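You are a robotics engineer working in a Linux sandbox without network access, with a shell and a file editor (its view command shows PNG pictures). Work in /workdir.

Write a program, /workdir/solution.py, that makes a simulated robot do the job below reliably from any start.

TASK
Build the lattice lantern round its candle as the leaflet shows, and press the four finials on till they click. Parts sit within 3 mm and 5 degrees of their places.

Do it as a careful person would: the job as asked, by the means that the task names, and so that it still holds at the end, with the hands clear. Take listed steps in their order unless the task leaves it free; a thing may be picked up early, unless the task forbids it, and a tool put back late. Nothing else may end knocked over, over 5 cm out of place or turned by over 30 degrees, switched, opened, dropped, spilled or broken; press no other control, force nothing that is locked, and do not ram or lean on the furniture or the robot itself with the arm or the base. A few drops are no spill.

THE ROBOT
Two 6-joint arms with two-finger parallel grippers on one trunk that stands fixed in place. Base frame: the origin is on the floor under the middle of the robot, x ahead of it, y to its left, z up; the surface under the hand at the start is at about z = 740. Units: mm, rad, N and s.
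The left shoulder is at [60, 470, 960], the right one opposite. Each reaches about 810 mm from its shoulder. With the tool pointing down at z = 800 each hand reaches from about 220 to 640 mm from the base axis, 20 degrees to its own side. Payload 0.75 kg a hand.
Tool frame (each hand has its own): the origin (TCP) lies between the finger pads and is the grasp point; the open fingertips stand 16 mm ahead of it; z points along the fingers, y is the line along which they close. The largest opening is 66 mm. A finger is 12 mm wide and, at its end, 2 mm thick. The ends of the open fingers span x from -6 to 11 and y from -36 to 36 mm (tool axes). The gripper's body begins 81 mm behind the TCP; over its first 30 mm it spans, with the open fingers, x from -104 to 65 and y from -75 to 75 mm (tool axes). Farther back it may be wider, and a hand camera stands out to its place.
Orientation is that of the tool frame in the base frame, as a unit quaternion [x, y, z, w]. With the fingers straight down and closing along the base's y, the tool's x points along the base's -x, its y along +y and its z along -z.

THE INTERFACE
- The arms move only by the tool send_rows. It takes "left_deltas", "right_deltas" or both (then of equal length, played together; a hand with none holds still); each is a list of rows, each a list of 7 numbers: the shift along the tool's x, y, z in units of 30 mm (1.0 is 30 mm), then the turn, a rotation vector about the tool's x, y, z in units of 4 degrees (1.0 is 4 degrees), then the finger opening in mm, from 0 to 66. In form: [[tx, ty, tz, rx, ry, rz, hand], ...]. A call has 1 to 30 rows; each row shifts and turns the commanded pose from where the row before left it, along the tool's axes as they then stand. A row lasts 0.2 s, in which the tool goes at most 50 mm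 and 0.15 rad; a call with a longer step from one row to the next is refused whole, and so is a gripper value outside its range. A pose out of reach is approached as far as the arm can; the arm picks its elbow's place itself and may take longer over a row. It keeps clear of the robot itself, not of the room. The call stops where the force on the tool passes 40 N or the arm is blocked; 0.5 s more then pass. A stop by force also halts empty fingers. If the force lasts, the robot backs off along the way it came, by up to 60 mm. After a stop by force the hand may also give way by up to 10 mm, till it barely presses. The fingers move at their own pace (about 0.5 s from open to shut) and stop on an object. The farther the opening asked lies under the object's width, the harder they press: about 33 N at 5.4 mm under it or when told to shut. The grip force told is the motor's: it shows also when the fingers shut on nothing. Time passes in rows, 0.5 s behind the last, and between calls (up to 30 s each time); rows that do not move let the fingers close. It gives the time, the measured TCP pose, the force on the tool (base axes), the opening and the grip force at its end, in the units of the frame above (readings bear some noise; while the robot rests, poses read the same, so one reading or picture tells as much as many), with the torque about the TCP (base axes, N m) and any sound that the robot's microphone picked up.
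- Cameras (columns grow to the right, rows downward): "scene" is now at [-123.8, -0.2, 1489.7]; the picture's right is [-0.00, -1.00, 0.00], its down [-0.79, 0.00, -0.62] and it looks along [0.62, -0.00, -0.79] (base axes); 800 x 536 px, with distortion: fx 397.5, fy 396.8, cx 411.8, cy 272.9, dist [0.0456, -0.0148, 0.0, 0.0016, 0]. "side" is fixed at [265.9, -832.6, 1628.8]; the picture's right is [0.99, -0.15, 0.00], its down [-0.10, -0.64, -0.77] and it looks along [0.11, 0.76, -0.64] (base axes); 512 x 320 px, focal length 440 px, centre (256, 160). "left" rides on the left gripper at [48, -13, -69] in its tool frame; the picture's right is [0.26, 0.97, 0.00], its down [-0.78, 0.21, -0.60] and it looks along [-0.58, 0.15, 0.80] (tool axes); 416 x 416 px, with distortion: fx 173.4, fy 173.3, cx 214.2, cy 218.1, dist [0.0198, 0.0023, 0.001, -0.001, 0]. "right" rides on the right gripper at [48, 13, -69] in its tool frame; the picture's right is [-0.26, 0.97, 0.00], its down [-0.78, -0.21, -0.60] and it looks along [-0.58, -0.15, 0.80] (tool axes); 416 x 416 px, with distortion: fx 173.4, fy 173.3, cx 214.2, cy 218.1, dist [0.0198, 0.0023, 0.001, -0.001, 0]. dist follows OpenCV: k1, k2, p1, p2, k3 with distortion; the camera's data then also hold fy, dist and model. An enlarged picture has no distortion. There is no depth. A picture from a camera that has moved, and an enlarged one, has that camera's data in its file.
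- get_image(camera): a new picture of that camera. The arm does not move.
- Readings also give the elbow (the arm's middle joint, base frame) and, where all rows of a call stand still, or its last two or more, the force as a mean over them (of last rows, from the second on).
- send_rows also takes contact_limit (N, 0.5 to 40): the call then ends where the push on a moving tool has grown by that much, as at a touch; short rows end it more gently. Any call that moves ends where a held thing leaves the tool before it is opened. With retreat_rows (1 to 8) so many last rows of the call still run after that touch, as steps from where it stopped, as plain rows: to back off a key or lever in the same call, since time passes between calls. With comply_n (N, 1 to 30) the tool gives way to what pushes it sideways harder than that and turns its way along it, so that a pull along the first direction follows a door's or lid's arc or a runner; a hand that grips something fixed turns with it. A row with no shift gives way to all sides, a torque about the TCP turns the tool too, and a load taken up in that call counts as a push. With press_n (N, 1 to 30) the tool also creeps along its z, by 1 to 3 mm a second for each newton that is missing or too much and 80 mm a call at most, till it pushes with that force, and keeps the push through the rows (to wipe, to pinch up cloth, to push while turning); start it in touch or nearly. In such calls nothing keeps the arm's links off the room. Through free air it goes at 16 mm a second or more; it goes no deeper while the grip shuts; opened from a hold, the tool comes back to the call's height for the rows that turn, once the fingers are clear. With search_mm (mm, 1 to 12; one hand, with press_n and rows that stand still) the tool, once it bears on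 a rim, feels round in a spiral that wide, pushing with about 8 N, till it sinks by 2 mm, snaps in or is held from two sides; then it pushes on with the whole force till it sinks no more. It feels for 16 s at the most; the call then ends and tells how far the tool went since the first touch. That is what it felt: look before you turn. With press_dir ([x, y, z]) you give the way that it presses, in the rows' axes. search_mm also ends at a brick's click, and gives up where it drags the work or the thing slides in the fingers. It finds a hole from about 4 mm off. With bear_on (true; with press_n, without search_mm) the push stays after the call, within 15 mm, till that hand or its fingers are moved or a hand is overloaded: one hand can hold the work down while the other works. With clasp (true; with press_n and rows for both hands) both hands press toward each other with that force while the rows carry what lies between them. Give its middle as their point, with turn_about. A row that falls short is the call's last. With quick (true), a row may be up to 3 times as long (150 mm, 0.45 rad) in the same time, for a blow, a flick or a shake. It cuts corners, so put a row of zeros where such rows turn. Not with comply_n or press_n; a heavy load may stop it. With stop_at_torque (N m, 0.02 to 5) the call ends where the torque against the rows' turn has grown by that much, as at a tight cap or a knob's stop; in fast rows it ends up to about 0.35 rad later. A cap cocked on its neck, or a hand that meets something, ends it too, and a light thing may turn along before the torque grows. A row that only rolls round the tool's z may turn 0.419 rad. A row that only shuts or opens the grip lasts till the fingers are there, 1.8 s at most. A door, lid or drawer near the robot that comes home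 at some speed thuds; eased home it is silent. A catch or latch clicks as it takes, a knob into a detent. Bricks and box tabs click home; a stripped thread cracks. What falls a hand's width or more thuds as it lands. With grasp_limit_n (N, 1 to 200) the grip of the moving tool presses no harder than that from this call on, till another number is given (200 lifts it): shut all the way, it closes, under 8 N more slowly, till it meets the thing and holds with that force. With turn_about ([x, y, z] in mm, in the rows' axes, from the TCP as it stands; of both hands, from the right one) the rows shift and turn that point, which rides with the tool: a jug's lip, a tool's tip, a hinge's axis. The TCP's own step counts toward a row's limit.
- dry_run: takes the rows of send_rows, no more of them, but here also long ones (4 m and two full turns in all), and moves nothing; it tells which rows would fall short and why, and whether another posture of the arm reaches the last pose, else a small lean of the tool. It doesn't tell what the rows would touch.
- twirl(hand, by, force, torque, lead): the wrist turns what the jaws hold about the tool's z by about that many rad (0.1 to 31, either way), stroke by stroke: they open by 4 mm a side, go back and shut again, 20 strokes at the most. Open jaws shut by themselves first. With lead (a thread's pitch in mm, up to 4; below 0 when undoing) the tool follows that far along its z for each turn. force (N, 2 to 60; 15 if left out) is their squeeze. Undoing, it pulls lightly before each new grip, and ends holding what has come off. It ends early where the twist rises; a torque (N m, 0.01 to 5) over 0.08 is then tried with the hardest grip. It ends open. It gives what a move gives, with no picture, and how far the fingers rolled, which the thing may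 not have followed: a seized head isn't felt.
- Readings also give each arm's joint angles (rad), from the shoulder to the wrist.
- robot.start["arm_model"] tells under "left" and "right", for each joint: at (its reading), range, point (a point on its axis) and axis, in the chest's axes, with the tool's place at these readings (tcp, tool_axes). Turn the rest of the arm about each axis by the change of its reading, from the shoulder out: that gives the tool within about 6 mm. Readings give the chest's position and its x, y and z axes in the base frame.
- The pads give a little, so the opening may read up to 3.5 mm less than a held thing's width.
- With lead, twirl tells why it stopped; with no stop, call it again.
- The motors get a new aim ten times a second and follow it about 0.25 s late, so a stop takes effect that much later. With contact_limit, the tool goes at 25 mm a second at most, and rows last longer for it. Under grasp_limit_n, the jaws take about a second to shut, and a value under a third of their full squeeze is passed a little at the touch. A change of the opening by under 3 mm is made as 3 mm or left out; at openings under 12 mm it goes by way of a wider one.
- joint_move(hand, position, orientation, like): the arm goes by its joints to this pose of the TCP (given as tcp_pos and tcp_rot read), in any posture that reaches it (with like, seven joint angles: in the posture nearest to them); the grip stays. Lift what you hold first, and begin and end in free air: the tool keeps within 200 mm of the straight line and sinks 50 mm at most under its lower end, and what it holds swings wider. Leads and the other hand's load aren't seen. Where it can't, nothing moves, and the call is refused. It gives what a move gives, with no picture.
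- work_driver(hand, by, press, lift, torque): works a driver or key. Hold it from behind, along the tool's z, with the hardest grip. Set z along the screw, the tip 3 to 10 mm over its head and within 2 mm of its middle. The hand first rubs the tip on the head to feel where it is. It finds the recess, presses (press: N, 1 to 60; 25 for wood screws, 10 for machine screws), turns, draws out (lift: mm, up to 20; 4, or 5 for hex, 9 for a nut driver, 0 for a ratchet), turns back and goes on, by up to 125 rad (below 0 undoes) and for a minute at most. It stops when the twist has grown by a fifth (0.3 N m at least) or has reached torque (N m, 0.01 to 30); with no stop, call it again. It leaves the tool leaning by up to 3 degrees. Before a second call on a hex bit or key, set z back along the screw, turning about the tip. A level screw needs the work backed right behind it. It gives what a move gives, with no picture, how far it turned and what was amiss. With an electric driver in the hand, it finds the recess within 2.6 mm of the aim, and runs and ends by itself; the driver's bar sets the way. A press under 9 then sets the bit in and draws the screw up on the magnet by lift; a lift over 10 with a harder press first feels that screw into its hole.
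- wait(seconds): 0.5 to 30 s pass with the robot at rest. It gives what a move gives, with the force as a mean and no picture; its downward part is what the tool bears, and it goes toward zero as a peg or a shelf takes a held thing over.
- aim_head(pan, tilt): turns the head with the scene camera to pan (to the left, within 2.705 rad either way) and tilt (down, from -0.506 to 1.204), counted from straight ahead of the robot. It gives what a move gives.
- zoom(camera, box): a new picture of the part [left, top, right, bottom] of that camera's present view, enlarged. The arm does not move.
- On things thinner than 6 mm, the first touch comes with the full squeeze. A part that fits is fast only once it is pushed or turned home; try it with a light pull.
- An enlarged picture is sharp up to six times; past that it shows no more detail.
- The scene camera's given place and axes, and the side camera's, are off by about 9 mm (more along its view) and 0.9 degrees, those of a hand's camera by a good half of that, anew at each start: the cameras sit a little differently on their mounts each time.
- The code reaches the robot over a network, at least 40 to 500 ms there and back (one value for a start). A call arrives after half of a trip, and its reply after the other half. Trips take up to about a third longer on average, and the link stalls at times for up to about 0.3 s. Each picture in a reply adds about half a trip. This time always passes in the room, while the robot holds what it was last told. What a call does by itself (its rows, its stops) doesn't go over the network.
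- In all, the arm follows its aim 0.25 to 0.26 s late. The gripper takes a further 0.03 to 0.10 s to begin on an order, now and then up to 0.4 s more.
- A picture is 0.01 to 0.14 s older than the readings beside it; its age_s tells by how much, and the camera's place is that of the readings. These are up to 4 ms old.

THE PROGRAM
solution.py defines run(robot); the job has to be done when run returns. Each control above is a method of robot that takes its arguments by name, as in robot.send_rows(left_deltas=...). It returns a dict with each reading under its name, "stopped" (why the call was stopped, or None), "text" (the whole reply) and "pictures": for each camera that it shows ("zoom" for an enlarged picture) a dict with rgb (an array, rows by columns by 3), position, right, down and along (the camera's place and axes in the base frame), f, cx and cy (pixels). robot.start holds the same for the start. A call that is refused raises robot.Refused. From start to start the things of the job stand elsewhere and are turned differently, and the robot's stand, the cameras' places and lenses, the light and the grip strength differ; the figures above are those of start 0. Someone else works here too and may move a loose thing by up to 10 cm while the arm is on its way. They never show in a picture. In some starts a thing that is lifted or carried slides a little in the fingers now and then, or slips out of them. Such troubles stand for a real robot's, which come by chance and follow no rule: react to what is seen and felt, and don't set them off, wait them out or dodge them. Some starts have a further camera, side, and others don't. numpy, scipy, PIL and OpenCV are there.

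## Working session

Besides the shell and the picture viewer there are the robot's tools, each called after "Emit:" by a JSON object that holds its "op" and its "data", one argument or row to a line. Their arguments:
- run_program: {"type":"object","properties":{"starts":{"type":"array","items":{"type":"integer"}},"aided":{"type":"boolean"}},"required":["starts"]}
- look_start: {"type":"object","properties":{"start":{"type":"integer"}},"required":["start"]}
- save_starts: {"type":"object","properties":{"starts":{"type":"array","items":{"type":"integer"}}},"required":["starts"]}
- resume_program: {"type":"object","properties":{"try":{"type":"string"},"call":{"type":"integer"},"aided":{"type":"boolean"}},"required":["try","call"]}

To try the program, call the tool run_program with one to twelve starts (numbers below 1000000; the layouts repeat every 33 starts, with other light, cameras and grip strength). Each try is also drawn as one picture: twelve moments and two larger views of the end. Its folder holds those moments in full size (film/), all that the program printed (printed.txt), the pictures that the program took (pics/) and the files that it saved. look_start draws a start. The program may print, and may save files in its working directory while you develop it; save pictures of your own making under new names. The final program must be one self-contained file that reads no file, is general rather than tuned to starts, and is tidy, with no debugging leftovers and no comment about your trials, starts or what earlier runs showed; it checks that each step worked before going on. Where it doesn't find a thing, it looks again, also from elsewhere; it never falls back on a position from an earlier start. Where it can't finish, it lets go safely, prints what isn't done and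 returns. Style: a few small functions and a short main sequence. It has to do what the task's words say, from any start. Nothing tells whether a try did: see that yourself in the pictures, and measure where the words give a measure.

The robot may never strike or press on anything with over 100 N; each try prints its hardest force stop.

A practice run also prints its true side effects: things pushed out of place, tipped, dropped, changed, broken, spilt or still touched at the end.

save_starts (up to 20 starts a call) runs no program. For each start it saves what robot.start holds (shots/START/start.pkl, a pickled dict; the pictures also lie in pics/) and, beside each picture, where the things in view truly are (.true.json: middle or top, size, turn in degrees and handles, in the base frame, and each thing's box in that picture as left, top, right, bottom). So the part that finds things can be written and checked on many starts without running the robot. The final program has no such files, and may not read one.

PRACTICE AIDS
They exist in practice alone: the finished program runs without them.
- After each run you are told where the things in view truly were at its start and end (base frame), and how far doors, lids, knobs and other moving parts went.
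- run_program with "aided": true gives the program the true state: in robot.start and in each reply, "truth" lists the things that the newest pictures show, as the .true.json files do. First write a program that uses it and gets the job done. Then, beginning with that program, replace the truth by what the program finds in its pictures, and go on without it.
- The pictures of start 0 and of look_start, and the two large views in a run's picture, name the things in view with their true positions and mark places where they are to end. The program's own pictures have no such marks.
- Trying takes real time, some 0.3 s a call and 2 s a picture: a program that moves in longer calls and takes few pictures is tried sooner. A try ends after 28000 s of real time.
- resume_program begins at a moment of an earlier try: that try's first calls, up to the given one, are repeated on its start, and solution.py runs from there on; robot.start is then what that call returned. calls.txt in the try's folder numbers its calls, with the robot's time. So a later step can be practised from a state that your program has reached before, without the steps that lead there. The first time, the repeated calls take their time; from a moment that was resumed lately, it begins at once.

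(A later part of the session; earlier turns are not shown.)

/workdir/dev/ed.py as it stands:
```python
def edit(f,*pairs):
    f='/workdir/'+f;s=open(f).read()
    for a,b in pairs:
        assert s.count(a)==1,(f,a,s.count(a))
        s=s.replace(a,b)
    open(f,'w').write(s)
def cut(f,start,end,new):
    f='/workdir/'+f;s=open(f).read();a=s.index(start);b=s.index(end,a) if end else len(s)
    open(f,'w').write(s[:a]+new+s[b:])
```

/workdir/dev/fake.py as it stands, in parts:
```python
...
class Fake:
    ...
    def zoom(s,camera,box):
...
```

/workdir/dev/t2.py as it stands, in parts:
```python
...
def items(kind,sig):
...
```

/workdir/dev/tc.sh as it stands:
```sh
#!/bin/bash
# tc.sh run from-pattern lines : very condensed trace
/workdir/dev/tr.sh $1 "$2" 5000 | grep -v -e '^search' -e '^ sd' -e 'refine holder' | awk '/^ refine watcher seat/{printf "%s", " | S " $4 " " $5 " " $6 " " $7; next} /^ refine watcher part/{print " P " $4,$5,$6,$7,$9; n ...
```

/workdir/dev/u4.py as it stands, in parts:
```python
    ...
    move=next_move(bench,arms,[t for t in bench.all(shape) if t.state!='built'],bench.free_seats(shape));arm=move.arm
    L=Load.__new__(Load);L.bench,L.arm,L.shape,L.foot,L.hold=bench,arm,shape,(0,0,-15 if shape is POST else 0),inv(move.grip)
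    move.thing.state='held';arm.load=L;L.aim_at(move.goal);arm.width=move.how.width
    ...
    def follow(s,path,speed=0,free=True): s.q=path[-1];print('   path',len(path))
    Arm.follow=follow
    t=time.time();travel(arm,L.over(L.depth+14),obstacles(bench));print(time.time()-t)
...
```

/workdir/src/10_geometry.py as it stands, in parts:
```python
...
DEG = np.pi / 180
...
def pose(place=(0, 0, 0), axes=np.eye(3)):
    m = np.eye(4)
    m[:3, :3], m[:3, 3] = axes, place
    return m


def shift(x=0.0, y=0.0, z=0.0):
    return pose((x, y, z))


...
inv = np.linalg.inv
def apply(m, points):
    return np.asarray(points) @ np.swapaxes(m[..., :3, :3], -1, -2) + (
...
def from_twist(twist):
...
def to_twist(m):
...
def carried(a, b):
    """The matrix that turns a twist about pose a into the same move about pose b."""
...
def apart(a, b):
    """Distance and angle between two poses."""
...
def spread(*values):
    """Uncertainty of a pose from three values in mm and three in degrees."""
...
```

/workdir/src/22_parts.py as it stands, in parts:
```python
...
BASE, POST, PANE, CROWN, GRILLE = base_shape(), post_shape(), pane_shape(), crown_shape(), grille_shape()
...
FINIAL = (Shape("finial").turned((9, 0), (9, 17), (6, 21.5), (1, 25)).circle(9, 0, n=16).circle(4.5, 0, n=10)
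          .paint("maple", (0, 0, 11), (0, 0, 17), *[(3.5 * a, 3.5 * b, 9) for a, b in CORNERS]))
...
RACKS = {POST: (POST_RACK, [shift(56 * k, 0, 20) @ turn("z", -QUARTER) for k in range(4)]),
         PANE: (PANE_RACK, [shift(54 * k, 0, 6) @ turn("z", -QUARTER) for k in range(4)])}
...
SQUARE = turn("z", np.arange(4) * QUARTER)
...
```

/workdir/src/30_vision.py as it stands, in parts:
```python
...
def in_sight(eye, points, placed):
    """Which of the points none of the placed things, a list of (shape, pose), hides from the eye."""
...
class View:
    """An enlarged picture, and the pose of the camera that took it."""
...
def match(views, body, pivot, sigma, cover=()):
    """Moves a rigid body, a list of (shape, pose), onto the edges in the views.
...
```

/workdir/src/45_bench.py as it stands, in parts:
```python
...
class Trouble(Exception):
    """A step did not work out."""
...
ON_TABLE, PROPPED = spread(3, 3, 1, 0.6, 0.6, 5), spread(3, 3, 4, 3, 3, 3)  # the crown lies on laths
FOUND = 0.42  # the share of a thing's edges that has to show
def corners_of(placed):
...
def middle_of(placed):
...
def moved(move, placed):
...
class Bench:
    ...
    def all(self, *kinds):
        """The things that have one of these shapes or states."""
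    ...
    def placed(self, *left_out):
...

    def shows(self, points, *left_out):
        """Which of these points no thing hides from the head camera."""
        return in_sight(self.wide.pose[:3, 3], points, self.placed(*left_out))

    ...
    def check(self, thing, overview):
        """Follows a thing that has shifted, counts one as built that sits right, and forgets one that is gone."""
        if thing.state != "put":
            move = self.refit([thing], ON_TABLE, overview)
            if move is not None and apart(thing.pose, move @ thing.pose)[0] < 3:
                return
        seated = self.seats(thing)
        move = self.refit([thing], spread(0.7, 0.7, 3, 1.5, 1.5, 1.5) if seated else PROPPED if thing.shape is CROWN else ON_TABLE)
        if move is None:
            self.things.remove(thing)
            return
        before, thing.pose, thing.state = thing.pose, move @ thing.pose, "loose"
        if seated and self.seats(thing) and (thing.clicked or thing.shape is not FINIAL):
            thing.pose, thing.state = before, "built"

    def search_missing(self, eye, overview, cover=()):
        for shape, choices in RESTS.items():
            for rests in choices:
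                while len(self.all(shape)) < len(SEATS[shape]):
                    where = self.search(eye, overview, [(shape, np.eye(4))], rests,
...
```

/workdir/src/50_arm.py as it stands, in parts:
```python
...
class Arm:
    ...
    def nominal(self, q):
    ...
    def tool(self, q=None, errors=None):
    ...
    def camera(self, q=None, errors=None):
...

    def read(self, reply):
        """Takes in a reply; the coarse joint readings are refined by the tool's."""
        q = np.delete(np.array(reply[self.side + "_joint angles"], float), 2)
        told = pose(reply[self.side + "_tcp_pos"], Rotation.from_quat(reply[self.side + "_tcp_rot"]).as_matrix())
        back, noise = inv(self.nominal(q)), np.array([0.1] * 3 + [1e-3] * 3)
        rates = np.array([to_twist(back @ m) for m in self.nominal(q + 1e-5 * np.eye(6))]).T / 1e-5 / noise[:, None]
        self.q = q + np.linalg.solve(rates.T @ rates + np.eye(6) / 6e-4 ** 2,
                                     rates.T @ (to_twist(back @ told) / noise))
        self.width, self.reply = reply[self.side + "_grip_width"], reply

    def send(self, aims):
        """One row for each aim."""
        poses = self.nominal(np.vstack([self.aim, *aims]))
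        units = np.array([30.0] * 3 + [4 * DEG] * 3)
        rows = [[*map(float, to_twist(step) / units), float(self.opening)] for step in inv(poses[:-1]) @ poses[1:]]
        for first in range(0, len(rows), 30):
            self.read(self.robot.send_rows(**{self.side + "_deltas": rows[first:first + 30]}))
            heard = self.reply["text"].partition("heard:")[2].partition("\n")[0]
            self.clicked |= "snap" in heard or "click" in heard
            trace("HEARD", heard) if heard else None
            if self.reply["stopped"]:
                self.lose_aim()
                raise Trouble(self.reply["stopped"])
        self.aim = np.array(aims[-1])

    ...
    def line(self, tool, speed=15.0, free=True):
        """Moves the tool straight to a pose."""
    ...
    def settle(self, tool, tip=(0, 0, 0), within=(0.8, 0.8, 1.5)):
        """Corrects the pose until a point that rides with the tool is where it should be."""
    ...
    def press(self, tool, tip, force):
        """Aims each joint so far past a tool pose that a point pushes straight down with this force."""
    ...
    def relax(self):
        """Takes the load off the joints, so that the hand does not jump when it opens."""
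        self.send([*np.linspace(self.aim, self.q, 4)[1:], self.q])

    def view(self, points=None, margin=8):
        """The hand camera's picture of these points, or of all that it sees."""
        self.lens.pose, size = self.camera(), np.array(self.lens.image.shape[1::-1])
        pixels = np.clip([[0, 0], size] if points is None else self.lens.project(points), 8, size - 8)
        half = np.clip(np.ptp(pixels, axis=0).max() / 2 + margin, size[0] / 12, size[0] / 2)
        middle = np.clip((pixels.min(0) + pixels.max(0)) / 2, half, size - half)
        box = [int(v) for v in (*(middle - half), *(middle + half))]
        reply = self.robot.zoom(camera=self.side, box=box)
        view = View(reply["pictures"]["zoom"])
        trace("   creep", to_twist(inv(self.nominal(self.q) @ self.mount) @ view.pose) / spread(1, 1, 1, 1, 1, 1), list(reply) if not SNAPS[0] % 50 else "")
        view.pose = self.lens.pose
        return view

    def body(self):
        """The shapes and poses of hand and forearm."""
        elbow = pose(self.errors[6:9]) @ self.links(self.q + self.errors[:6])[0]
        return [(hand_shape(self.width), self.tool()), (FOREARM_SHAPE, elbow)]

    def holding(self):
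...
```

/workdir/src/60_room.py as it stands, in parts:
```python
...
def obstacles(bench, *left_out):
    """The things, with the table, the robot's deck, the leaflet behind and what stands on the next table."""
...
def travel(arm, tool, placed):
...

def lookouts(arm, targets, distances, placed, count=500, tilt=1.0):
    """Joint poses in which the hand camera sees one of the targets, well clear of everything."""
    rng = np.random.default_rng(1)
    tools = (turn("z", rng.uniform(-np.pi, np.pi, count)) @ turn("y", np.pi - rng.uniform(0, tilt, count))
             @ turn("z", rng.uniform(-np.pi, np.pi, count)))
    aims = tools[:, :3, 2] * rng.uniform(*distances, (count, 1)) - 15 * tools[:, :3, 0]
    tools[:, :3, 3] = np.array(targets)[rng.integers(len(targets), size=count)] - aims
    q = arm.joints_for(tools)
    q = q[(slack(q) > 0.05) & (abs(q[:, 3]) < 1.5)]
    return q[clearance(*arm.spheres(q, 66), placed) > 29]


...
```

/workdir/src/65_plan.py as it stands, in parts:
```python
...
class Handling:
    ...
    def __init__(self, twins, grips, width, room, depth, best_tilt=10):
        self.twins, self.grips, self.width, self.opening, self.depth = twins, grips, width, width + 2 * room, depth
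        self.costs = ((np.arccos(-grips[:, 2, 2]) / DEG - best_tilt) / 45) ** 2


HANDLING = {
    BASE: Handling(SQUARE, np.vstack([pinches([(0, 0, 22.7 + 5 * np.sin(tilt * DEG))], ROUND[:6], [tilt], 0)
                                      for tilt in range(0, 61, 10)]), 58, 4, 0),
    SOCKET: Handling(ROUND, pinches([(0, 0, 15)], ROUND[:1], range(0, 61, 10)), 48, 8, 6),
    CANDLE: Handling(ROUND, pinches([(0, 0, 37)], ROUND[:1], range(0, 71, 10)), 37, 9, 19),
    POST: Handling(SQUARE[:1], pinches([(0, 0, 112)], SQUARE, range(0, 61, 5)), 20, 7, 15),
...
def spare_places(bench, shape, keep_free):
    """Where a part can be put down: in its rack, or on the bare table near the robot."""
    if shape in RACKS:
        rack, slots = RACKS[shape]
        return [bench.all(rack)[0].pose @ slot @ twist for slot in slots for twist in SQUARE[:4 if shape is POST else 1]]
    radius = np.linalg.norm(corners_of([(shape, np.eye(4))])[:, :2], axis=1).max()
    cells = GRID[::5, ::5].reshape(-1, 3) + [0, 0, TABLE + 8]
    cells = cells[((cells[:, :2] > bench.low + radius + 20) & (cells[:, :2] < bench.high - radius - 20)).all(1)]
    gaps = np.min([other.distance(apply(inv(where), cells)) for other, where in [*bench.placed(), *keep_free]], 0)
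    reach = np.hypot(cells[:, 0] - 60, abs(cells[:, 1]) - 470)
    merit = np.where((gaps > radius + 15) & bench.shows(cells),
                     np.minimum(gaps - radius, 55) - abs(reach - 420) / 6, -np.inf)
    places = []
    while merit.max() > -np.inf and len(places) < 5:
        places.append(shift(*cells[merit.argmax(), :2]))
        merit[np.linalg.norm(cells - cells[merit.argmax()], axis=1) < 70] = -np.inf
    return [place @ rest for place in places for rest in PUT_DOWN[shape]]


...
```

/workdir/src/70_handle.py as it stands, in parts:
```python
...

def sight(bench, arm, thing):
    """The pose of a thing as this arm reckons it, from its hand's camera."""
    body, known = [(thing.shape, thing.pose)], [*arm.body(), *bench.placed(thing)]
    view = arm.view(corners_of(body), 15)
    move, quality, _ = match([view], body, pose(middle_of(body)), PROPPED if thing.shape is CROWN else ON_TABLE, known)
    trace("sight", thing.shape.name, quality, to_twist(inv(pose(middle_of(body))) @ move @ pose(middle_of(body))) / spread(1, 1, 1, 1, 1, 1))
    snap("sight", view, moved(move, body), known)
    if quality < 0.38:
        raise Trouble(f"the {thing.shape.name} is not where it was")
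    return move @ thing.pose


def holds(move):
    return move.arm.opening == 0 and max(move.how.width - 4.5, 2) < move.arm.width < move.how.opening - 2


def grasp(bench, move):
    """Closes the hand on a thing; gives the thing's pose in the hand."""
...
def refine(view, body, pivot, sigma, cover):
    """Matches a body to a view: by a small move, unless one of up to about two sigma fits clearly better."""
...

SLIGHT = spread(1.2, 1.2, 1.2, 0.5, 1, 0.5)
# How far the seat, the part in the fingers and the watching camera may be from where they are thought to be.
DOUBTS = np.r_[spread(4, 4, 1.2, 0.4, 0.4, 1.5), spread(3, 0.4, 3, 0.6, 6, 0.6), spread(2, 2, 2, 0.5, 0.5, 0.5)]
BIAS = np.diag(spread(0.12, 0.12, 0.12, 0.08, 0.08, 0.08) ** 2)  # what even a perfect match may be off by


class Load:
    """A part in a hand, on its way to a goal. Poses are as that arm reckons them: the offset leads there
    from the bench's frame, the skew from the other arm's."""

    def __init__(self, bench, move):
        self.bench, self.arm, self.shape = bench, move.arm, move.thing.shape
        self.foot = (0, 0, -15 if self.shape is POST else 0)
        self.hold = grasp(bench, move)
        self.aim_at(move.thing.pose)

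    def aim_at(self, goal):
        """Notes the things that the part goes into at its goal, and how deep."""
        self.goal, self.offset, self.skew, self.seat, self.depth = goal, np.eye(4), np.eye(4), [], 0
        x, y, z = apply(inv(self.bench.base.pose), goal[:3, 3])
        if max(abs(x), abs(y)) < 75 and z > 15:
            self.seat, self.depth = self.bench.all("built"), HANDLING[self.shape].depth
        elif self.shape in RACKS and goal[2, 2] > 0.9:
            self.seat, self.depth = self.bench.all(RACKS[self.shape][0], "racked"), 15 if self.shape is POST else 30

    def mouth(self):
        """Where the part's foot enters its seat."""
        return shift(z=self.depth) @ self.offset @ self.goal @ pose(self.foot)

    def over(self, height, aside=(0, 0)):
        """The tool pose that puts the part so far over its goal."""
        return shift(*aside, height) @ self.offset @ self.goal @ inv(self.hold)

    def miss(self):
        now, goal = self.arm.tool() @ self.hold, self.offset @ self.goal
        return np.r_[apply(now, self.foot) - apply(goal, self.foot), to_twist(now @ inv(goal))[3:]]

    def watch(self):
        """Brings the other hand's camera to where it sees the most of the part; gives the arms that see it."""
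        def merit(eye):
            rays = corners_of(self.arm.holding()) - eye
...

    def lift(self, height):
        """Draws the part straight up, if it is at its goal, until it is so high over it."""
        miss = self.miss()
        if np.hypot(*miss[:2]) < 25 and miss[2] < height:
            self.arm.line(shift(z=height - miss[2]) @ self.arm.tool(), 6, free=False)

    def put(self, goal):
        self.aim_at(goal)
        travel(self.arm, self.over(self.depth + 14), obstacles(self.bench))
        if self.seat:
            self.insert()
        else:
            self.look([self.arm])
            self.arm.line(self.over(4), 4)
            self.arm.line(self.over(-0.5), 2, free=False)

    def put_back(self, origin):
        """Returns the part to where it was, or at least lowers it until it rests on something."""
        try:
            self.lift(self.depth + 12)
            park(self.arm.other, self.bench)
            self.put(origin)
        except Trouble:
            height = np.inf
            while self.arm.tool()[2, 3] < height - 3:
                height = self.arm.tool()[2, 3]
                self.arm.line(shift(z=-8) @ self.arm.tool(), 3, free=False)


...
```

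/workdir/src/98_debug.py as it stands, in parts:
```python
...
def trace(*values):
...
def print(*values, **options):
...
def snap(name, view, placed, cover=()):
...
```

```bash
cd /workdir/dev; python - <<'E'
from ed import *
cut('src/50_arm.py','    def read(self','    def send','''    def locate(self, told, doubt):
        """Corrects the joint readings, which are so doubtful, by a reading of the tool's pose."""
        back, noise = inv(self.nominal(self.q)), np.array([0.1] * 3 + [1e-3] * 3)
        rates = np.array([to_twist(back @ m) for m in self.nominal(self.q + 1e-5 * np.eye(6))]).T / 1e-5 / noise[:, None]
        self.q = self.q + np.linalg.solve(rates.T @ rates + np.eye(6) / doubt ** 2,
                                          rates.T @ (to_twist(back @ told) / noise))

    def read(self, reply):
        self.q = np.delete(np.array(reply[self.side + "_joint angles"], float), 2)
        self.width, self.reply = reply[self.side + "_grip_width"], reply
        self.locate(pose(reply[self.side + "_tcp_pos"], Rotation.from_quat(reply[self.side + "_tcp_rot"]).as_matrix()), 6e-4)

''')
cut('src/50_arm.py','        reply = self.robot.zoom','    def body','''        view = View(self.robot.zoom(camera=self.side, box=box)["pictures"]["zoom"])
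        trace("   creep", to_twist(inv(self.nominal(self.q) @ self.mount) @ view.pose) / spread(1, 1, 1, 1, 1, 1))
        self.locate(view.pose @ inv(self.mount), 0.02)  # the joints creep while the arm rests
        view.pose = self.camera()
        return view

''')
edit('src/50_arm.py',('so that the hand does not jump when it opens','so that the hand neither creeps on nor jumps when it opens'))
edit('src/45_bench.py',('''    def shows(self''','''    def slots(self, shape):
        """The ways in which a part can stand in its rack."""
        rack, slots = RACKS.get(shape, (None, []))
        return [self.all(rack)[0].pose @ slot @ twist for slot in slots for twist in SQUARE[:4 if shape is POST else 1]]

    def shows(self'''),
('''            thing.pose, thing.state = before, "built"
''','''            thing.pose, thing.state = before, "built"
        for slot, twin in itertools.product(self.slots(thing.shape), SQUARE[:3:2] if thing.shape is PANE else SQUARE[:1]):
            distance, angle = apart(slot @ twin, thing.pose)
            if distance < 5 and angle < 8 * DEG:
                thing.pose, thing.state = slot, "racked"
'''))
edit('src/65_plan.py',('''        rack, slots = RACKS[shape]
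        return [bench.all(rack)[0].pose @ slot @ twist for slot in slots for twist in SQUARE[:4 if shape is POST else 1]]
''','''        return bench.slots(shape)
'''),('''/ 45) ** 2
''','''/ 45) ** 2 + (apply(grips, [(0, 0, 11)])[:, 0, 0] / 35) ** 2
'''))
edit('src/60_room.py',('''- 15 * tools[:, :3, 0]''','''+ ahead * tools[:, :3, 0]'''),('count=500, tilt=1.0)','count=500, tilt=1.0, ahead=-15)'))
cut('src/70_handle.py','def sight','def holds','''def sight(bench, arm, thing):
    """The pose of a thing as this arm reckons it, from its hand's camera; a rack is matched with its parts."""
    group, sigma = [thing], PROPPED if thing.shape is CROWN else ON_TABLE
    if thing.state == "racked":
        group = [part for part in bench.all(thing.shape) if part.state == "racked"] + bench.all(RACKS[thing.shape][0])
        sigma = spread(2.5, 2.5, 2, 0.4, 0.4, 0.4)
    body, known = [(part.shape, part.pose) for part in group], [*arm.body(), *bench.placed(*group)]
    view, pivot = arm.view(corners_of([(thing.shape, thing.pose)]), 15), pose(middle_of([(thing.shape, thing.pose)]))
    move, quality, _ = match([view], body, pivot, sigma, known)
    trace("sight", thing.shape.name, quality, to_twist(inv(pivot) @ move @ pivot) / spread(1, 1, 1, 1, 1, 1))
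    snap("sight", view, moved(move, body), known)
    if quality < 0.38:
        raise Trouble(f"the {thing.shape.name} is not where it was")
    return move @ thing.pose


''')
cut('src/70_handle.py','SLIGHT = ','    def lift','''SLIGHT = spread(1.2, 1.2, 1.2, 0.5, 1, 0.5)
PADS = shift(z=11)
# How far the seat, the part in the fingers and the watching camera may be from where they are thought to be.
DOUBTS = np.r_[spread(4, 4, 1.2, 0.4, 0.4, 1.5), spread(2, 0.3, 2, 0.6, 6, 0.6), spread(2, 2, 2, 0.5, 0.5, 0.5)]
BIAS = np.diag(spread(0.12, 0.12, 0.12, 0.08, 0.08, 0.08) ** 2)  # what even a perfect match may be off by


class Load:
    """A part in a hand, on its way to a goal. Poses are as that arm reckons them: the offset leads there
    from the bench's frame, the skew from the other arm's, and the hold is the part's pose in the hand."""

    def __init__(self, bench, move):
        self.bench, self.arm, self.shape = bench, move.arm, move.thing.shape
        self.foot = (0, 0, -15 if self.shape is POST else 0)
        self.first_hold, self.slips = grasp(bench, move), np.zeros((3, 6))
        self.aim_at(move.thing.pose)

    def aim_at(self, goal):
        """Notes the things that the part goes into at its goal, how deep, and where its foot enters."""
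        self.goal, self.seat, self.depth = goal, [], 0
        x, y, z = apply(inv(self.bench.base.pose), goal[:3, 3])
        if max(abs(x), abs(y)) < 75 and z > 15:
            self.seat, self.depth = self.bench.all("built"), HANDLING[self.shape].depth
        elif any(apart(slot, goal)[0] < 8 for slot in self.bench.slots(self.shape)):
            self.seat, self.depth = self.bench.all(RACKS[self.shape][0], "racked"), 15 if self.shape is POST else 30
        self.mouth = shift(z=self.depth) @ goal @ pose(self.foot)
        self.correct(self.slips * [[-1], [0], [-1]])

    def correct(self, step):
        self.slips += step.reshape(3, 6)
        self.offset, slid, self.skew = (pivot @ from_twist(slip) @ inv(pivot)
                                        for pivot, slip in zip((self.mouth, PADS, self.mouth), self.slips))
        self.hold = slid @ self.first_hold

    def over(self, height, aside=(0, 0)):
        """The tool pose that puts the part so far over its goal."""
        return shift(*aside, height) @ self.offset @ self.goal @ inv(self.hold)

    def miss(self):
        """How far the part's foot is from its goal sideways and upward, and how much the part is tilted."""
        now, goal = self.arm.tool() @ self.hold, self.offset @ self.goal
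        way = apply(now, self.foot) - apply(goal, self.foot)
        return np.hypot(*way[:2]), way[2], np.linalg.norm(now[:3, 2] - goal[:3, 2])

    def told(self):  # trace
        now, goal = self.arm.tool() @ self.hold, self.offset @ self.goal  # trace
        return np.r_[apply(now, self.foot) - apply(goal, self.foot), to_twist(now @ inv(goal))[3:] / DEG]  # trace

    def watch(self):
        """Brings the other hand's camera to where it sees the most of the part; gives the arms that see it."""
        def merit(eye):
            rays = (points - eye) / np.linalg.norm(points - eye, axis=1, keepdims=True)
            return ConvexHull(np.vstack([rays, [0, 0, 0]])).volume * in_sight(eye, points, cover).mean() ** 2

        watcher, cover = self.arm.other, self.arm.body() + self.bench.placed()
        points = apply(self.arm.tool() @ self.hold, self.shape.points[self.shape.points[:, 2] < 50])
        swept = [part for down in np.linspace(0, self.depth + 14, 3)
                 for part in moved(shift(z=-down), self.arm.body() + self.arm.holding())]
        options = lookouts(watcher, [self.mouth[:3, 3]], (110, 240), obstacles(self.bench) + swept, 4000, 1.35, 20)[:80]
        self.arm.relax()
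        for q in sorted(options, key=lambda q: -merit(watcher.camera(q)[:3, 3]))[:3]:
            with contextlib.suppress(Trouble):
                travel(watcher, watcher.tool(q), obstacles(self.bench))
                watcher.relax()
                trace("watch", len(options), watcher.camera()[:3, 3] - self.mouth[:3, 3], q)
                return [watcher, self.arm]
        return [self.arm]

    def look(self, eyes):
        """Corrects offset, hold and skew by these arms' pictures; tells whether part and seat were both seen."""
        arm, region = self.arm, abs(corners_of([(self.shape, np.eye(4))])).max(0) * [1, 1, 0] + [30, 30, 45]
        views = [eye.view(apply(self.mouth, list(itertools.product(*zip(region, -region))))) for eye in eyes]
        known, pull_back, seen = np.diag(DOUBTS ** -2), -self.slips.ravel() / DOUBTS ** 2, [not self.seat, False]
        for (eye, view), k in itertools.product(zip(eyes, views), (0, 1)):
            bodies = [moved(self.offset, [(thing.shape, thing.pose) for thing in self.seat]), arm.holding()]
            cover = (bodies[1 - k] + arm.body() + moved(self.skew, arm.other.body())
                     + moved(self.offset, self.bench.placed(*self.seat)))
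            pivot, effect = (self.offset @ self.mouth, arm.tool() @ PADS)[k], np.eye(6, 18, 6 * k)
            if eye is not arm:
                effect[:, 12:], view.pose = -carried(self.mouth, pivot), self.skew @ eye.camera()
            sigma = np.sqrt(np.diag(effect @ inv(known) @ effect.T))
            move, quality, information = refine(view, bodies[k], pivot, sigma, cover)
            trace("   refine", "holder " if eye is arm else "watcher", ("seat", "part")[k], quality, to_twist(inv(pivot) @ move @ pivot) / spread(1, 1, 1, 1, 1, 1))
            if quality > FOUND:
                weight = effect.T @ np.linalg.solve(np.eye(6) + information @ BIAS, information)
                known, seen[k] = known + weight @ effect, True
                self.correct(np.linalg.solve(known, weight @ to_twist(inv(pivot) @ move @ pivot)))
        self.correct(np.linalg.solve(known, pull_back))
        for eye, view in zip(eyes, views): view.pose = (np.eye(4) if eye is arm else self.skew) @ eye.camera(); snap("look", view, arm.holding() + moved(self.offset, [(t.shape, t.pose) for t in self.seat]), arm.body() + moved(self.skew, arm.other.body()))  # trace
        trace("   slips", *(self.slips / spread(1, 1, 1, 1, 1, 1)).round(1))
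        return all(seen)

    def enters(self, eyes, aside):
        """Lowers the part from over its goal; tells whether it has gone in, a wide part with all its corners."""
        start = self.over(self.depth + 3, aside)
        self.arm.line(start, 3)
        self.arm.settle(start, apply(self.hold, self.foot), (0.6, 0.6, 2))
        trace("over", self.told())
        self.arm.line(self.over(max(self.depth - 7, 0), aside), 2, free=False)
        trace("down", self.depth - 7, self.told(), self.arm.reply[self.arm.side + "_force"])
        if self.miss()[1] > self.depth - 1.8 or self.shape not in (PANE, CROWN):
            return self.miss()[1] < self.depth - 1.8
        self.look(eyes)
        trace("entered", self.told())
        sideways, height, tilt = self.miss()
        return sideways < 2.5 and height + 50 * tilt < self.depth - 1.2

    def slides_down(self):
        for height in np.linspace(self.depth - 7, 0, (self.depth + 22) // 30 + 1)[1:]:
            self.arm.line(self.over(height), 2 if self.depth < 30 else 6, free=False)
            trace("down", round(height), self.told(), self.arm.reply[self.arm.side + "_force"])
            if self.miss()[1] > height + 7:
                return False
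        return True

    def press_home(self, eyes):
        """Presses the part down, a finial until it clicks; tells whether it is seated."""
        for force in (8, 13, 18, 23, 28, 32) if self.shape is FINIAL else (4, 9):
            self.arm.press(self.over(0), apply(self.hold, self.foot), force)
            trace("pressed", force, self.told(), self.arm.reply[self.arm.side + "_force"])
            if self.arm.clicked if self.shape is FINIAL else self.miss()[1] < 1.5:
                break
        self.arm.relax()
        if self.shape is FINIAL:
            return self.arm.clicked
        self.look(eyes)
        trace("seen", self.told())
        return self.miss()[1] < min(self.depth / 2, 6) and self.miss()[2] < 3 * DEG

    def insert(self, beside):
        """Tries until the part has gone into its place, with a new look and a slightly other aim each time."""
        eyes = self.watch()
        for attempt in range(20):
            if not self.look(eyes):
                raise Trouble(f"the {self.shape.name} and its place cannot be seen")
            if attempt == 0 and any(beside):
                self.arm.line(self.over(self.depth + 6, beside), 5)
            aside = 0.2 * np.sqrt(max(attempt - 3, 0)) * np.array([np.cos(2.4 * attempt), np.sin(2.4 * attempt)])
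            if self.enters(eyes, aside) and self.slides_down() and self.press_home(eyes):
                return
            self.lift(self.depth + 8)
        raise Trouble(f"the {self.shape.name} does not go in")

''')
cut('src/70_handle.py','    def lift','    def put_back','''    def lift(self, height):
        """Draws the part straight up, if it is at its goal, until it is so high over it."""
        sideways, above, _ = self.miss()
        if sideways < 25 and above < height:
            self.arm.line(shift(z=height - above) @ self.arm.tool() if sideways > 8 else self.over(height), 6, free=False)

    def put(self, goal):
        """Carries the part to a goal; a pane arrives beside the posts' dowels, which leave it little room."""
        self.aim_at(goal)
        beside = goal[:2, 1] * np.sign(goal[:3, 1] @ (self.arm.shoulder - goal[:3, 3])) * (22 if self.depth > 100 else 0)
        travel(self.arm, self.over(self.depth + 14, beside), obstacles(self.bench))
        if self.seat:
            self.insert(beside)
        else:
            self.look([self.arm])
            self.arm.line(self.over(4), 4)
            self.arm.line(self.over(-0.5), 2, free=False)

''')
E
cd ..; sed -i 's/-e .^ sd. /-e "^ slips" /' dev/tc.sh; dev/build.sh dev/ck.py dev/resume.py; cd dev; sed -i 's/L.bench,L.arm,L.shape,L.foot,L.hold=/L.slips=np.zeros((3,6));L.bench,L.arm,L.shape,L.foot,L.first_hold=/; s/    Arm.follow=follow/    Arm.follow=follow;Arm.relax=lambda s:0/' u4.py; python u4.py; python -c "
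from lib import *
for s,h in HANDLING.items(): print(s.name,h.costs.min().round(2),h.costs.max().round(2))"
```

```text
1651 solution.py
plan pane 9.47 1 1 2.7 left 49.0
   route -0.82 1.39 [11.    0.39]
   path 82
3.008780002593994
   path 74
watch 80 [  73.5  -155.95   87.48] [ 0.75  0.82  0.87  0.88  1.27 -2.35]
0.2851724624633789 [-0.02  1.   -0.  ]
   path 74
plan pane 6.32 1 0 4.95 right 63.0
   path 34
0.18708086013793945
   path 93
watch 80 [-126.03   -0.17  158.99] [ 1.21  0.19  1.82 -0.9   1.03 -2.13]
0.3674440383911133 [1.   0.01 0.  ]
   path 88
plan post 0.05 0 0 0.0 left 10.0
   path 18
0.05814242362976074
   path 101
watch 80 [-132.57  -98.52  145.62] [ 1.29  0.87  1.09 -0.91  0.84 -0.49]
0.5247573852539062 [ 0.02 -1.   -0.  ]
   path 98
plan candle 0.1 0 0 0.1 left 20.0
   path 25
0.12798190116882324
   path 110
watch 80 [-100.93  -74.86  200.09] [ 1.32  0.58  1.38 -0.7   0.92 -1.41]
0.4777076244354248 [0.96 0.28 0.  ]
   path 103
base 0.0 1.25
socket 0.0 1.23
candle 0.0 1.78
post 0.0 1.23
pane 0.0 2.25
crown 0.0 0.99
grille 0.0 1.23
finial 0.0 4.0
```

```bash
cd /workdir; ls; ls src dev runs; wc -l src/* solution.py; cat dev/build.sh; cat dev/resume.py; cat dev/ck.py
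```

```text
__pycache__
dev
pics
runs
shots
solution.py
src
start0
dev:
base0.py
build.sh
ck.py
dims.py
ed.py
fake.py
kin.py
leaflets.pkl
lib.py
models.py
models2.py
mont.py
o1.txt
o2.txt
plot.py
resume.py
t1.py
t10.py
t11.py
t12.py
t13.py
t14.py
t15.py
t16.py
t17.py
t18.py
t19.py
t2.py
t20.py
t3.py
t4.py
t5.py
t6.py
t7.py
t8.py
t9.py
tc.sh
tr.sh
u1.py
u2.py
u3.py
u4.py
vis.py
x1.py
x2.py
x3.py
x4.py
x5.py
x6.py
x7.py
x8.py

runs:
003_start0
004_start0
005_start0
006_start12
007_start3
008_start3
009_start33
009_start34
009_start35
009_start36
009_start37
009_start38
009_start39
009_start40
009_start41
009_start42
009_start43
009_start44
010_start7
011_start45
012_start45
013_start45
014_start15
015_start15
016_start15
017_start15
018_start15
018_start46
019_start15
020_start15
021_start15
022_start48
022_start66
022_start73
023_start48
023_start66
023_start73

src:
10_geometry.py
20_shapes.py
22_parts.py
30_vision.py
40_search.py
45_bench.py
50_arm.py
60_room.py
65_plan.py
70_handle.py
90_main.py
98_debug.py
    74 src/10_geometry.py
    92 src/20_shapes.py
    90 src/22_parts.py
   125 src/30_vision.py
   105 src/40_search.py
   233 src/45_bench.py
   195 src/50_arm.py
   143 src/60_room.py
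   189 src/65_plan.py
   261 src/70_handle.py
    76 src/90_main.py
    29 src/98_debug.py
  1651 solution.py
  3263 total
#!/bin/bash
# build.sh [extra files]: solution.py from the sources
cd /workdir; cat src/[0-9]*.py "$@" > solution.py; python -m py_compile solution.py; wc -l solution.py
RESUME = None


import pickle, io, os


class Counted:
    def __init__(s, robot, n=0): s.robot, s.n = robot, n
    def __getattr__(s, name):
        a = getattr(s.robot, name)
        if not callable(a) or name == 'Refused': return a
        def call(**k):
            s.n += 1
            return a(**k)
        return call


def named():
    return {**{s.name: s for s in (BASE, POST, PANE, CROWN, GRILLE, SOCKET, CANDLE, FINIAL, POST_RACK, PANE_RACK)},
            **{k: v for k, v in globals().items() if isinstance(v, type) and k in ('Arm', 'Bench', 'View', 'Thing')}}


def checkpoint(robot, bench, arms):
    ids = {id(v): k for k, v in named().items()}; ids[id(robot)] = 'robot'
    class P(pickle.Pickler):
        def persistent_id(s, o): return ids.get(id(o))
    for arm in arms: arm.reply = {k: v for k, v in arm.reply.items() if k != 'pictures'}
    with open(f'ck{robot.n}.pkl', 'wb') as f: P(f).dump((bench, arms))
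    trace('CHECKPOINT', robot.n, [(t.shape.name[:3]) for t in bench.all('built')])


def restore(robot, path):
    objs = {**named(), 'robot': robot}
    class U(pickle.Unpickler):
        def persistent_load(s, k): return objs[k]
    robot.n = int(os.path.basename(path)[2:-4])
    bench, arms = U(open(path, 'rb')).load()
    arms[0].other, arms[1].other = arms[::-1]; arms[0].load = arms[1].load = None
    return bench, arms
```

```bash
cd /workdir; cat src/10_geometry.py src/20_shapes.py src/22_parts.py
```

```text
"""Builds the lattice lantern. Lengths are in mm, angles in rad, poses are 4 x 4 matrices."""
import contextlib
import copy
import functools
import itertools

import cv2
import numpy as np
from scipy.optimize import linear_sum_assignment
from scipy.spatial import ConvexHull
from scipy.spatial.transform import Rotation

TABLE = 740.0
DEG = np.pi / 180
QUARTER = np.pi / 2


# ---------------------------------------------------------------- poses

def pose(place=(0, 0, 0), axes=np.eye(3)):
    m = np.eye(4)
    m[:3, :3], m[:3, 3] = axes, place
    return m


def shift(x=0.0, y=0.0, z=0.0):
    return pose((x, y, z))


def turn(axis, angle):
    """Turn about "x", "y" or "z"; an array of angles gives an array of poses."""
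    i, j = {"x": (1, 2), "y": (2, 0), "z": (0, 1)}[axis]
    m = np.tile(np.eye(4), np.shape(angle) + (1, 1))
    m[..., i, i] = m[..., j, j] = np.cos(angle)
    m[..., j, i] = np.sin(angle)
    m[..., i, j] = -np.sin(angle)
    return m


inv = np.linalg.inv


def apply(m, points):
    return np.asarray(points) @ np.swapaxes(m[..., :3, :3], -1, -2) + (
        m[:3, 3] if m.ndim == 2 else m[..., None, :3, 3])


def from_twist(twist):
    return pose(twist[:3], Rotation.from_rotvec(twist[3:]).as_matrix())


def to_twist(m):
    return np.r_[m[:3, 3], Rotation.from_matrix(m[:3, :3]).as_rotvec()]


def carried(a, b):
    """The matrix that turns a twist about pose a into the same move about pose b."""
    m = inv(b) @ a
    return np.block([[m[:3, :3], np.cross(m[:3, 3], m[:3, :3].T).T], [np.zeros((3, 3)), m[:3, :3]]])


def apart(a, b):
    """Distance and angle between two poses."""
    twist = to_twist(inv(a) @ b)
    return np.linalg.norm(twist[:3]), np.linalg.norm(twist[3:])


def heading(m):
    return np.arctan2(m[1, 0], m[0, 0])


def spread(*values):
    """Uncertainty of a pose from three values in mm and three in degrees."""
    return np.array(values) * [1, 1, 1, DEG, DEG, DEG]


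# ---------------------------------------------------------------- shapes of the things

CORNERS = [(-1, -1), (1, -1), (1, 1), (-1, 1)]


class Shape:
    """Edges and coloured spots to be matched in pictures, and convex solids that hide and obstruct."""

    def __init__(self, name=""):
        self.name = name
        self.points, self.tangents = np.zeros((0, 3)), np.zeros((0, 3))
        self.cones, self.solids, self.hulls, self.spots = [], [], [], []

    def paint(self, colour, *points):
        self.spots += [(colour, point) for point in points]
        return self

    def unpainted(self):
        bare = copy.copy(self)
        bare.spots = []
        return bare

    def add(self, points, tangents):
        self.points = np.vstack([self.points, points])
        self.tangents = np.vstack([self.tangents, tangents])
        return self

    def line(self, a, b, step=6.0):
        way = np.subtract(b, a, dtype=float)
        length = np.linalg.norm(way)
        n = max(2, round(length / step))
        return self.add(a + np.outer(np.arange(1, n + 1) / (n + 1), way), np.tile(way / length, (n, 1)))

    def loop(self, corners, step=6.0):
        for a, b in zip(corners, corners[1:] + corners[:1]):
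            self.line(a, b, step)
        return self

    def square(self, half, z, at=(0, 0), step=6.0):
        hx, hy = np.broadcast_to(half, 2)
        return self.loop([(at[0] + a * hx, at[1] + b * hy, z) for a, b in CORNERS], step)

    def circle(self, radius, z, at=(0, 0), n=24):
        c, s = np.cos(np.arange(n) * 2 * np.pi / n), np.sin(np.arange(n) * 2 * np.pi / n)
        return self.add(np.c_[at[0] + radius * c, at[1] + radius * s, z + 0 * c], np.c_[-s, c, 0 * c])

    def solid(self, corners):
        self.solids.append(np.unique(np.round(ConvexHull(corners).equations, 4), axis=0))
        self.hulls.append(np.array(corners, float))
        return self

    def block(self, half, z0, z1, at=(0, 0), step=None):
        """A box; with a step, its edges are matched too."""
        hx, hy = np.broadcast_to(half, 2)
        corners = [(at[0] + a * hx, at[1] + b * hy) for a, b in CORNERS]
        if step:
            self.square(half, z0, at, step).square(half, z1, at, step)
            for corner in corners:
                self.line((*corner, z0), (*corner, z1), step)
        return self.solid([(*corner, z) for corner in corners for z in (z0, z1)])

    def turned(self, *profile):
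        """A convex body round the z axis, from (radius, z) pairs."""
        self.cones += zip(profile, profile[1:])
        around = np.arange(16) * np.pi / 8
        return self.solid([(r * np.cos(a), r * np.sin(a), z) for r, z in profile for a in around])

    def outline(self, eye):
        """Edge points and their directions, with the flanks of round bodies as seen from the eye."""
        seen = Shape().add(self.points, self.tangents)
        for (r0, z0), (r1, z1) in self.cones:
            cosine = (r0 + (r1 - r0) * (eye[2] - z0) / (z1 - z0)) / (np.hypot(*eye[:2]) + 1e-9)
            for side in (-1, 1) if abs(cosine) < 0.98 else ():
                a = np.arctan2(eye[1], eye[0]) + side * np.arccos(cosine)
                seen.line((r0 * np.cos(a), r0 * np.sin(a), z0), (r1 * np.cos(a), r1 * np.sin(a), z1), 2.5)
        return seen.points, seen.tangents

    def hides(self, eye, points):
        hidden = np.zeros(len(points), bool)
        for planes in self.solids:
            rate = (points - eye) @ planes[:, :3].T
            meet = -(planes[:, :3] @ eye + planes[:, 3] + 0.15) / np.where(abs(rate) < 1e-9, 1e-9, rate)
            enter, leave = np.where(rate < 0, meet, 0).max(1), np.where(rate >= 0, meet, 1).min(1)
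            hidden |= np.maximum(enter, 0) < np.minimum(leave, 1)
        return hidden

    def distance(self, points):
        """From the boxes round the solids to each point; below zero inside."""
        gaps = [np.maximum(hull.min(0) - points, points - hull.max(0)) for hull in self.hulls]
        return np.min([np.linalg.norm(np.maximum(g, 0), axis=-1) + np.minimum(g.max(-1), 0) for g in gaps], 0)


def base_shape():
    shape = Shape("base").block(75, 0, 22, step=8).turned((29, 22), (29, 28)).circle(24.5, 28).circle(29, 28)
    for a, b in CORNERS:
        shape.square(6.2, 22, (54 * a, 54 * b), 3).paint("walnut", (30 * a, 55 * b, 22), (55 * a, 30 * b, 22))
    return shape.paint("walnut", (0, 0, 22))


def post_shape():
    """The origin is under the shaft; the grooves face +x and +y."""
    shape = Shape("post").block(10, 0, 130).block(5.9, -15, 0, step=3).square(10, 0, step=4)
    shape.turned((4, 130), (4, 153.4), (2.4, 155)).circle(2.4, 155, n=8)
    section = [(-10, -10), (10, -10), (10, -3), (5, -3), (5, 3), (10, 3),
               (10, 10), (3, 10), (3, 5), (-3, 5), (-3, 10), (-10, 10)]
    for corner in section:
        if 5 not in corner:
            shape.line((*corner, 0), (*corner, 130), 10)
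    shape.loop([(*corner, 130) for corner in section], 4)
    return shape.paint("walnut", (0, 0, 115), (0, 0, 70), (0, 0, 25)).paint("maple", (0, 0, 147))


def pane_shape():
    shape = Shape("pane").block((48.5, 2.5), 0, 129, step=8)
    for y in (-2.5, 2.5):
        shape.loop([(-38.8, y, 8.7), (38.8, y, 8.7), (38.8, y, 120.3), (-38.8, y, 120.3)], 10)
        for flank in (-1.25, 1.25):
            for x in (-19.5, 0, 19.5):
                shape.add([(x + flank, y, z) for z in (20, 58, 77, 112)], [(0, 0, 1)] * 4)
            for z in (30.7, 45.8, 89.8, 103.8):
                shape.add([(x, y, z + flank) for x in (-30, -10, 10, 30)], [(1, 0, 0)] * 4)
    return shape.paint("maple", (-30, 0, 125), (30, 0, 125), (-44, 0, 95), (44, 0, 95))


def crown_shape():
    shape = Shape("crown")
    for (a, b), z in itertools.product(CORNERS, (0, 14)):
        shape.circle(4.4, z, (54 * a, 54 * b), 10).line((70 * a, 70 * b, z / 2), (70 * a, 70 * b, 7 + z / 2))
        shape.paint("walnut", (54 * a, 30 * b, 14) if z else (30 * a, 54 * b, 14))
    for side, z in ((-53, 0), (53, 14)):
        shape.block((17, 70), 0, 14, (side, 0)).block((70, 17), 0, 14, (0, side))
        shape.square(70, z, step=8).square(36, z, step=8)
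    return shape


def grille_shape():
    shape = Shape("grille").block(42, 6, 11, step=6).block(35.5, 0, 6)
    shape.turned((7, 11), (10, 24), (10, 32), (7, 35)).circle(7, 35, n=12)
    for a, b in itertools.product((-21, 0, 21), repeat=2):
        if a or b:
            shape.square(7, 11, (a, b), 5).paint("cherry", (a * 5 / 3, b * 5 / 3, 11))
    return shape


def hand_shape(opening):
    shape = Shape("hand")
    for side in (-1, 1):
        shape.solid([(x, side * (opening / 2 + y), z) for z, xs, ys in
                     ((16, (-4, 6), (0, 2)), (-24, (-17, 18), (3, 18)), (-38, (-22, 23), (4, 21)),
                      (-54, (-16, 16), (5, 21))) for x in xs for y in ys])
    shape.block((22, 68), -82, -54).block(32, -135, -82).block(30, -230, -135)
    return shape.block((30, 22), -125, -82, (-76, 0))


BASE, POST, PANE, CROWN, GRILLE = base_shape(), post_shape(), pane_shape(), crown_shape(), grille_shape()
SOCKET = (Shape("socket").turned((24, 0), (24, 22)).circle(24, 0).circle(24, 22).circle(20.5, 22)
          .paint("brass", *[(22 * a, b, 11) for a in (-1, 1) for b in (-8, 0, 8)]))
CANDLE = (Shape("candle").turned((18.5, 0), (18.5, 48.5)).circle(18.5, 0, n=16).circle(17, 50, n=32)
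          .turned((2, 50), (4.1, 57), (1, 68)).paint("flame", (0, 0, 57), (0, 0, 59), (0, 0, 61))
          .paint("wax", (0, 0, 20), (0, 12, 45), (0, -12, 45)))
FINIAL = (Shape("finial").turned((9, 0), (9, 17), (6, 21.5), (1, 25)).circle(9, 0, n=16).circle(4.5, 0, n=10)
          .paint("maple", (0, 0, 11), (0, 0, 17), *[(3.5 * a, 3.5 * b, 9) for a, b in CORNERS]))
POST_RACK = (Shape("post rack").block((105.5, 17.3), 0, 20, (84, 0), 10)
             .paint("pine", (-17, 0, 20), (-21, 0, 10)))
PANE_RACK = (Shape("pane rack").block((102, 58.2), 0, 36, (81, 0), 10)
             .paint("pine", (-14, 0, 36), (-21, -40, 18), (-21, 40, 18)))
LEAFLET = Shape("leaflet").square((201, 157), 0, (0, 157), 12).block((206, 162), -100, 0, (0, 157))
RACKS = {POST: (POST_RACK, [shift(56 * k, 0, 20) @ turn("z", -QUARTER) for k in range(4)]),
         PANE: (PANE_RACK, [shift(54 * k, 0, 6) @ turn("z", -QUARTER) for k in range(4)])}

# Each part's places in the frame of the base.
ROUND = turn("z", np.arange(24) * 15 * DEG)
SQUARE = turn("z", np.arange(4) * QUARTER)
SEATS = {SOCKET: [shift(z=22)],
         CANDLE: [shift(z=26)],
         POST: list(SQUARE @ shift(-54, -54, 22)),
         PANE: list(SQUARE @ shift(0, -54, 22)),
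         CROWN: [shift(z=152)],
         FINIAL: list(SQUARE @ shift(-54, -54, 166)),
         GRILLE: [shift(z=160)]}
```

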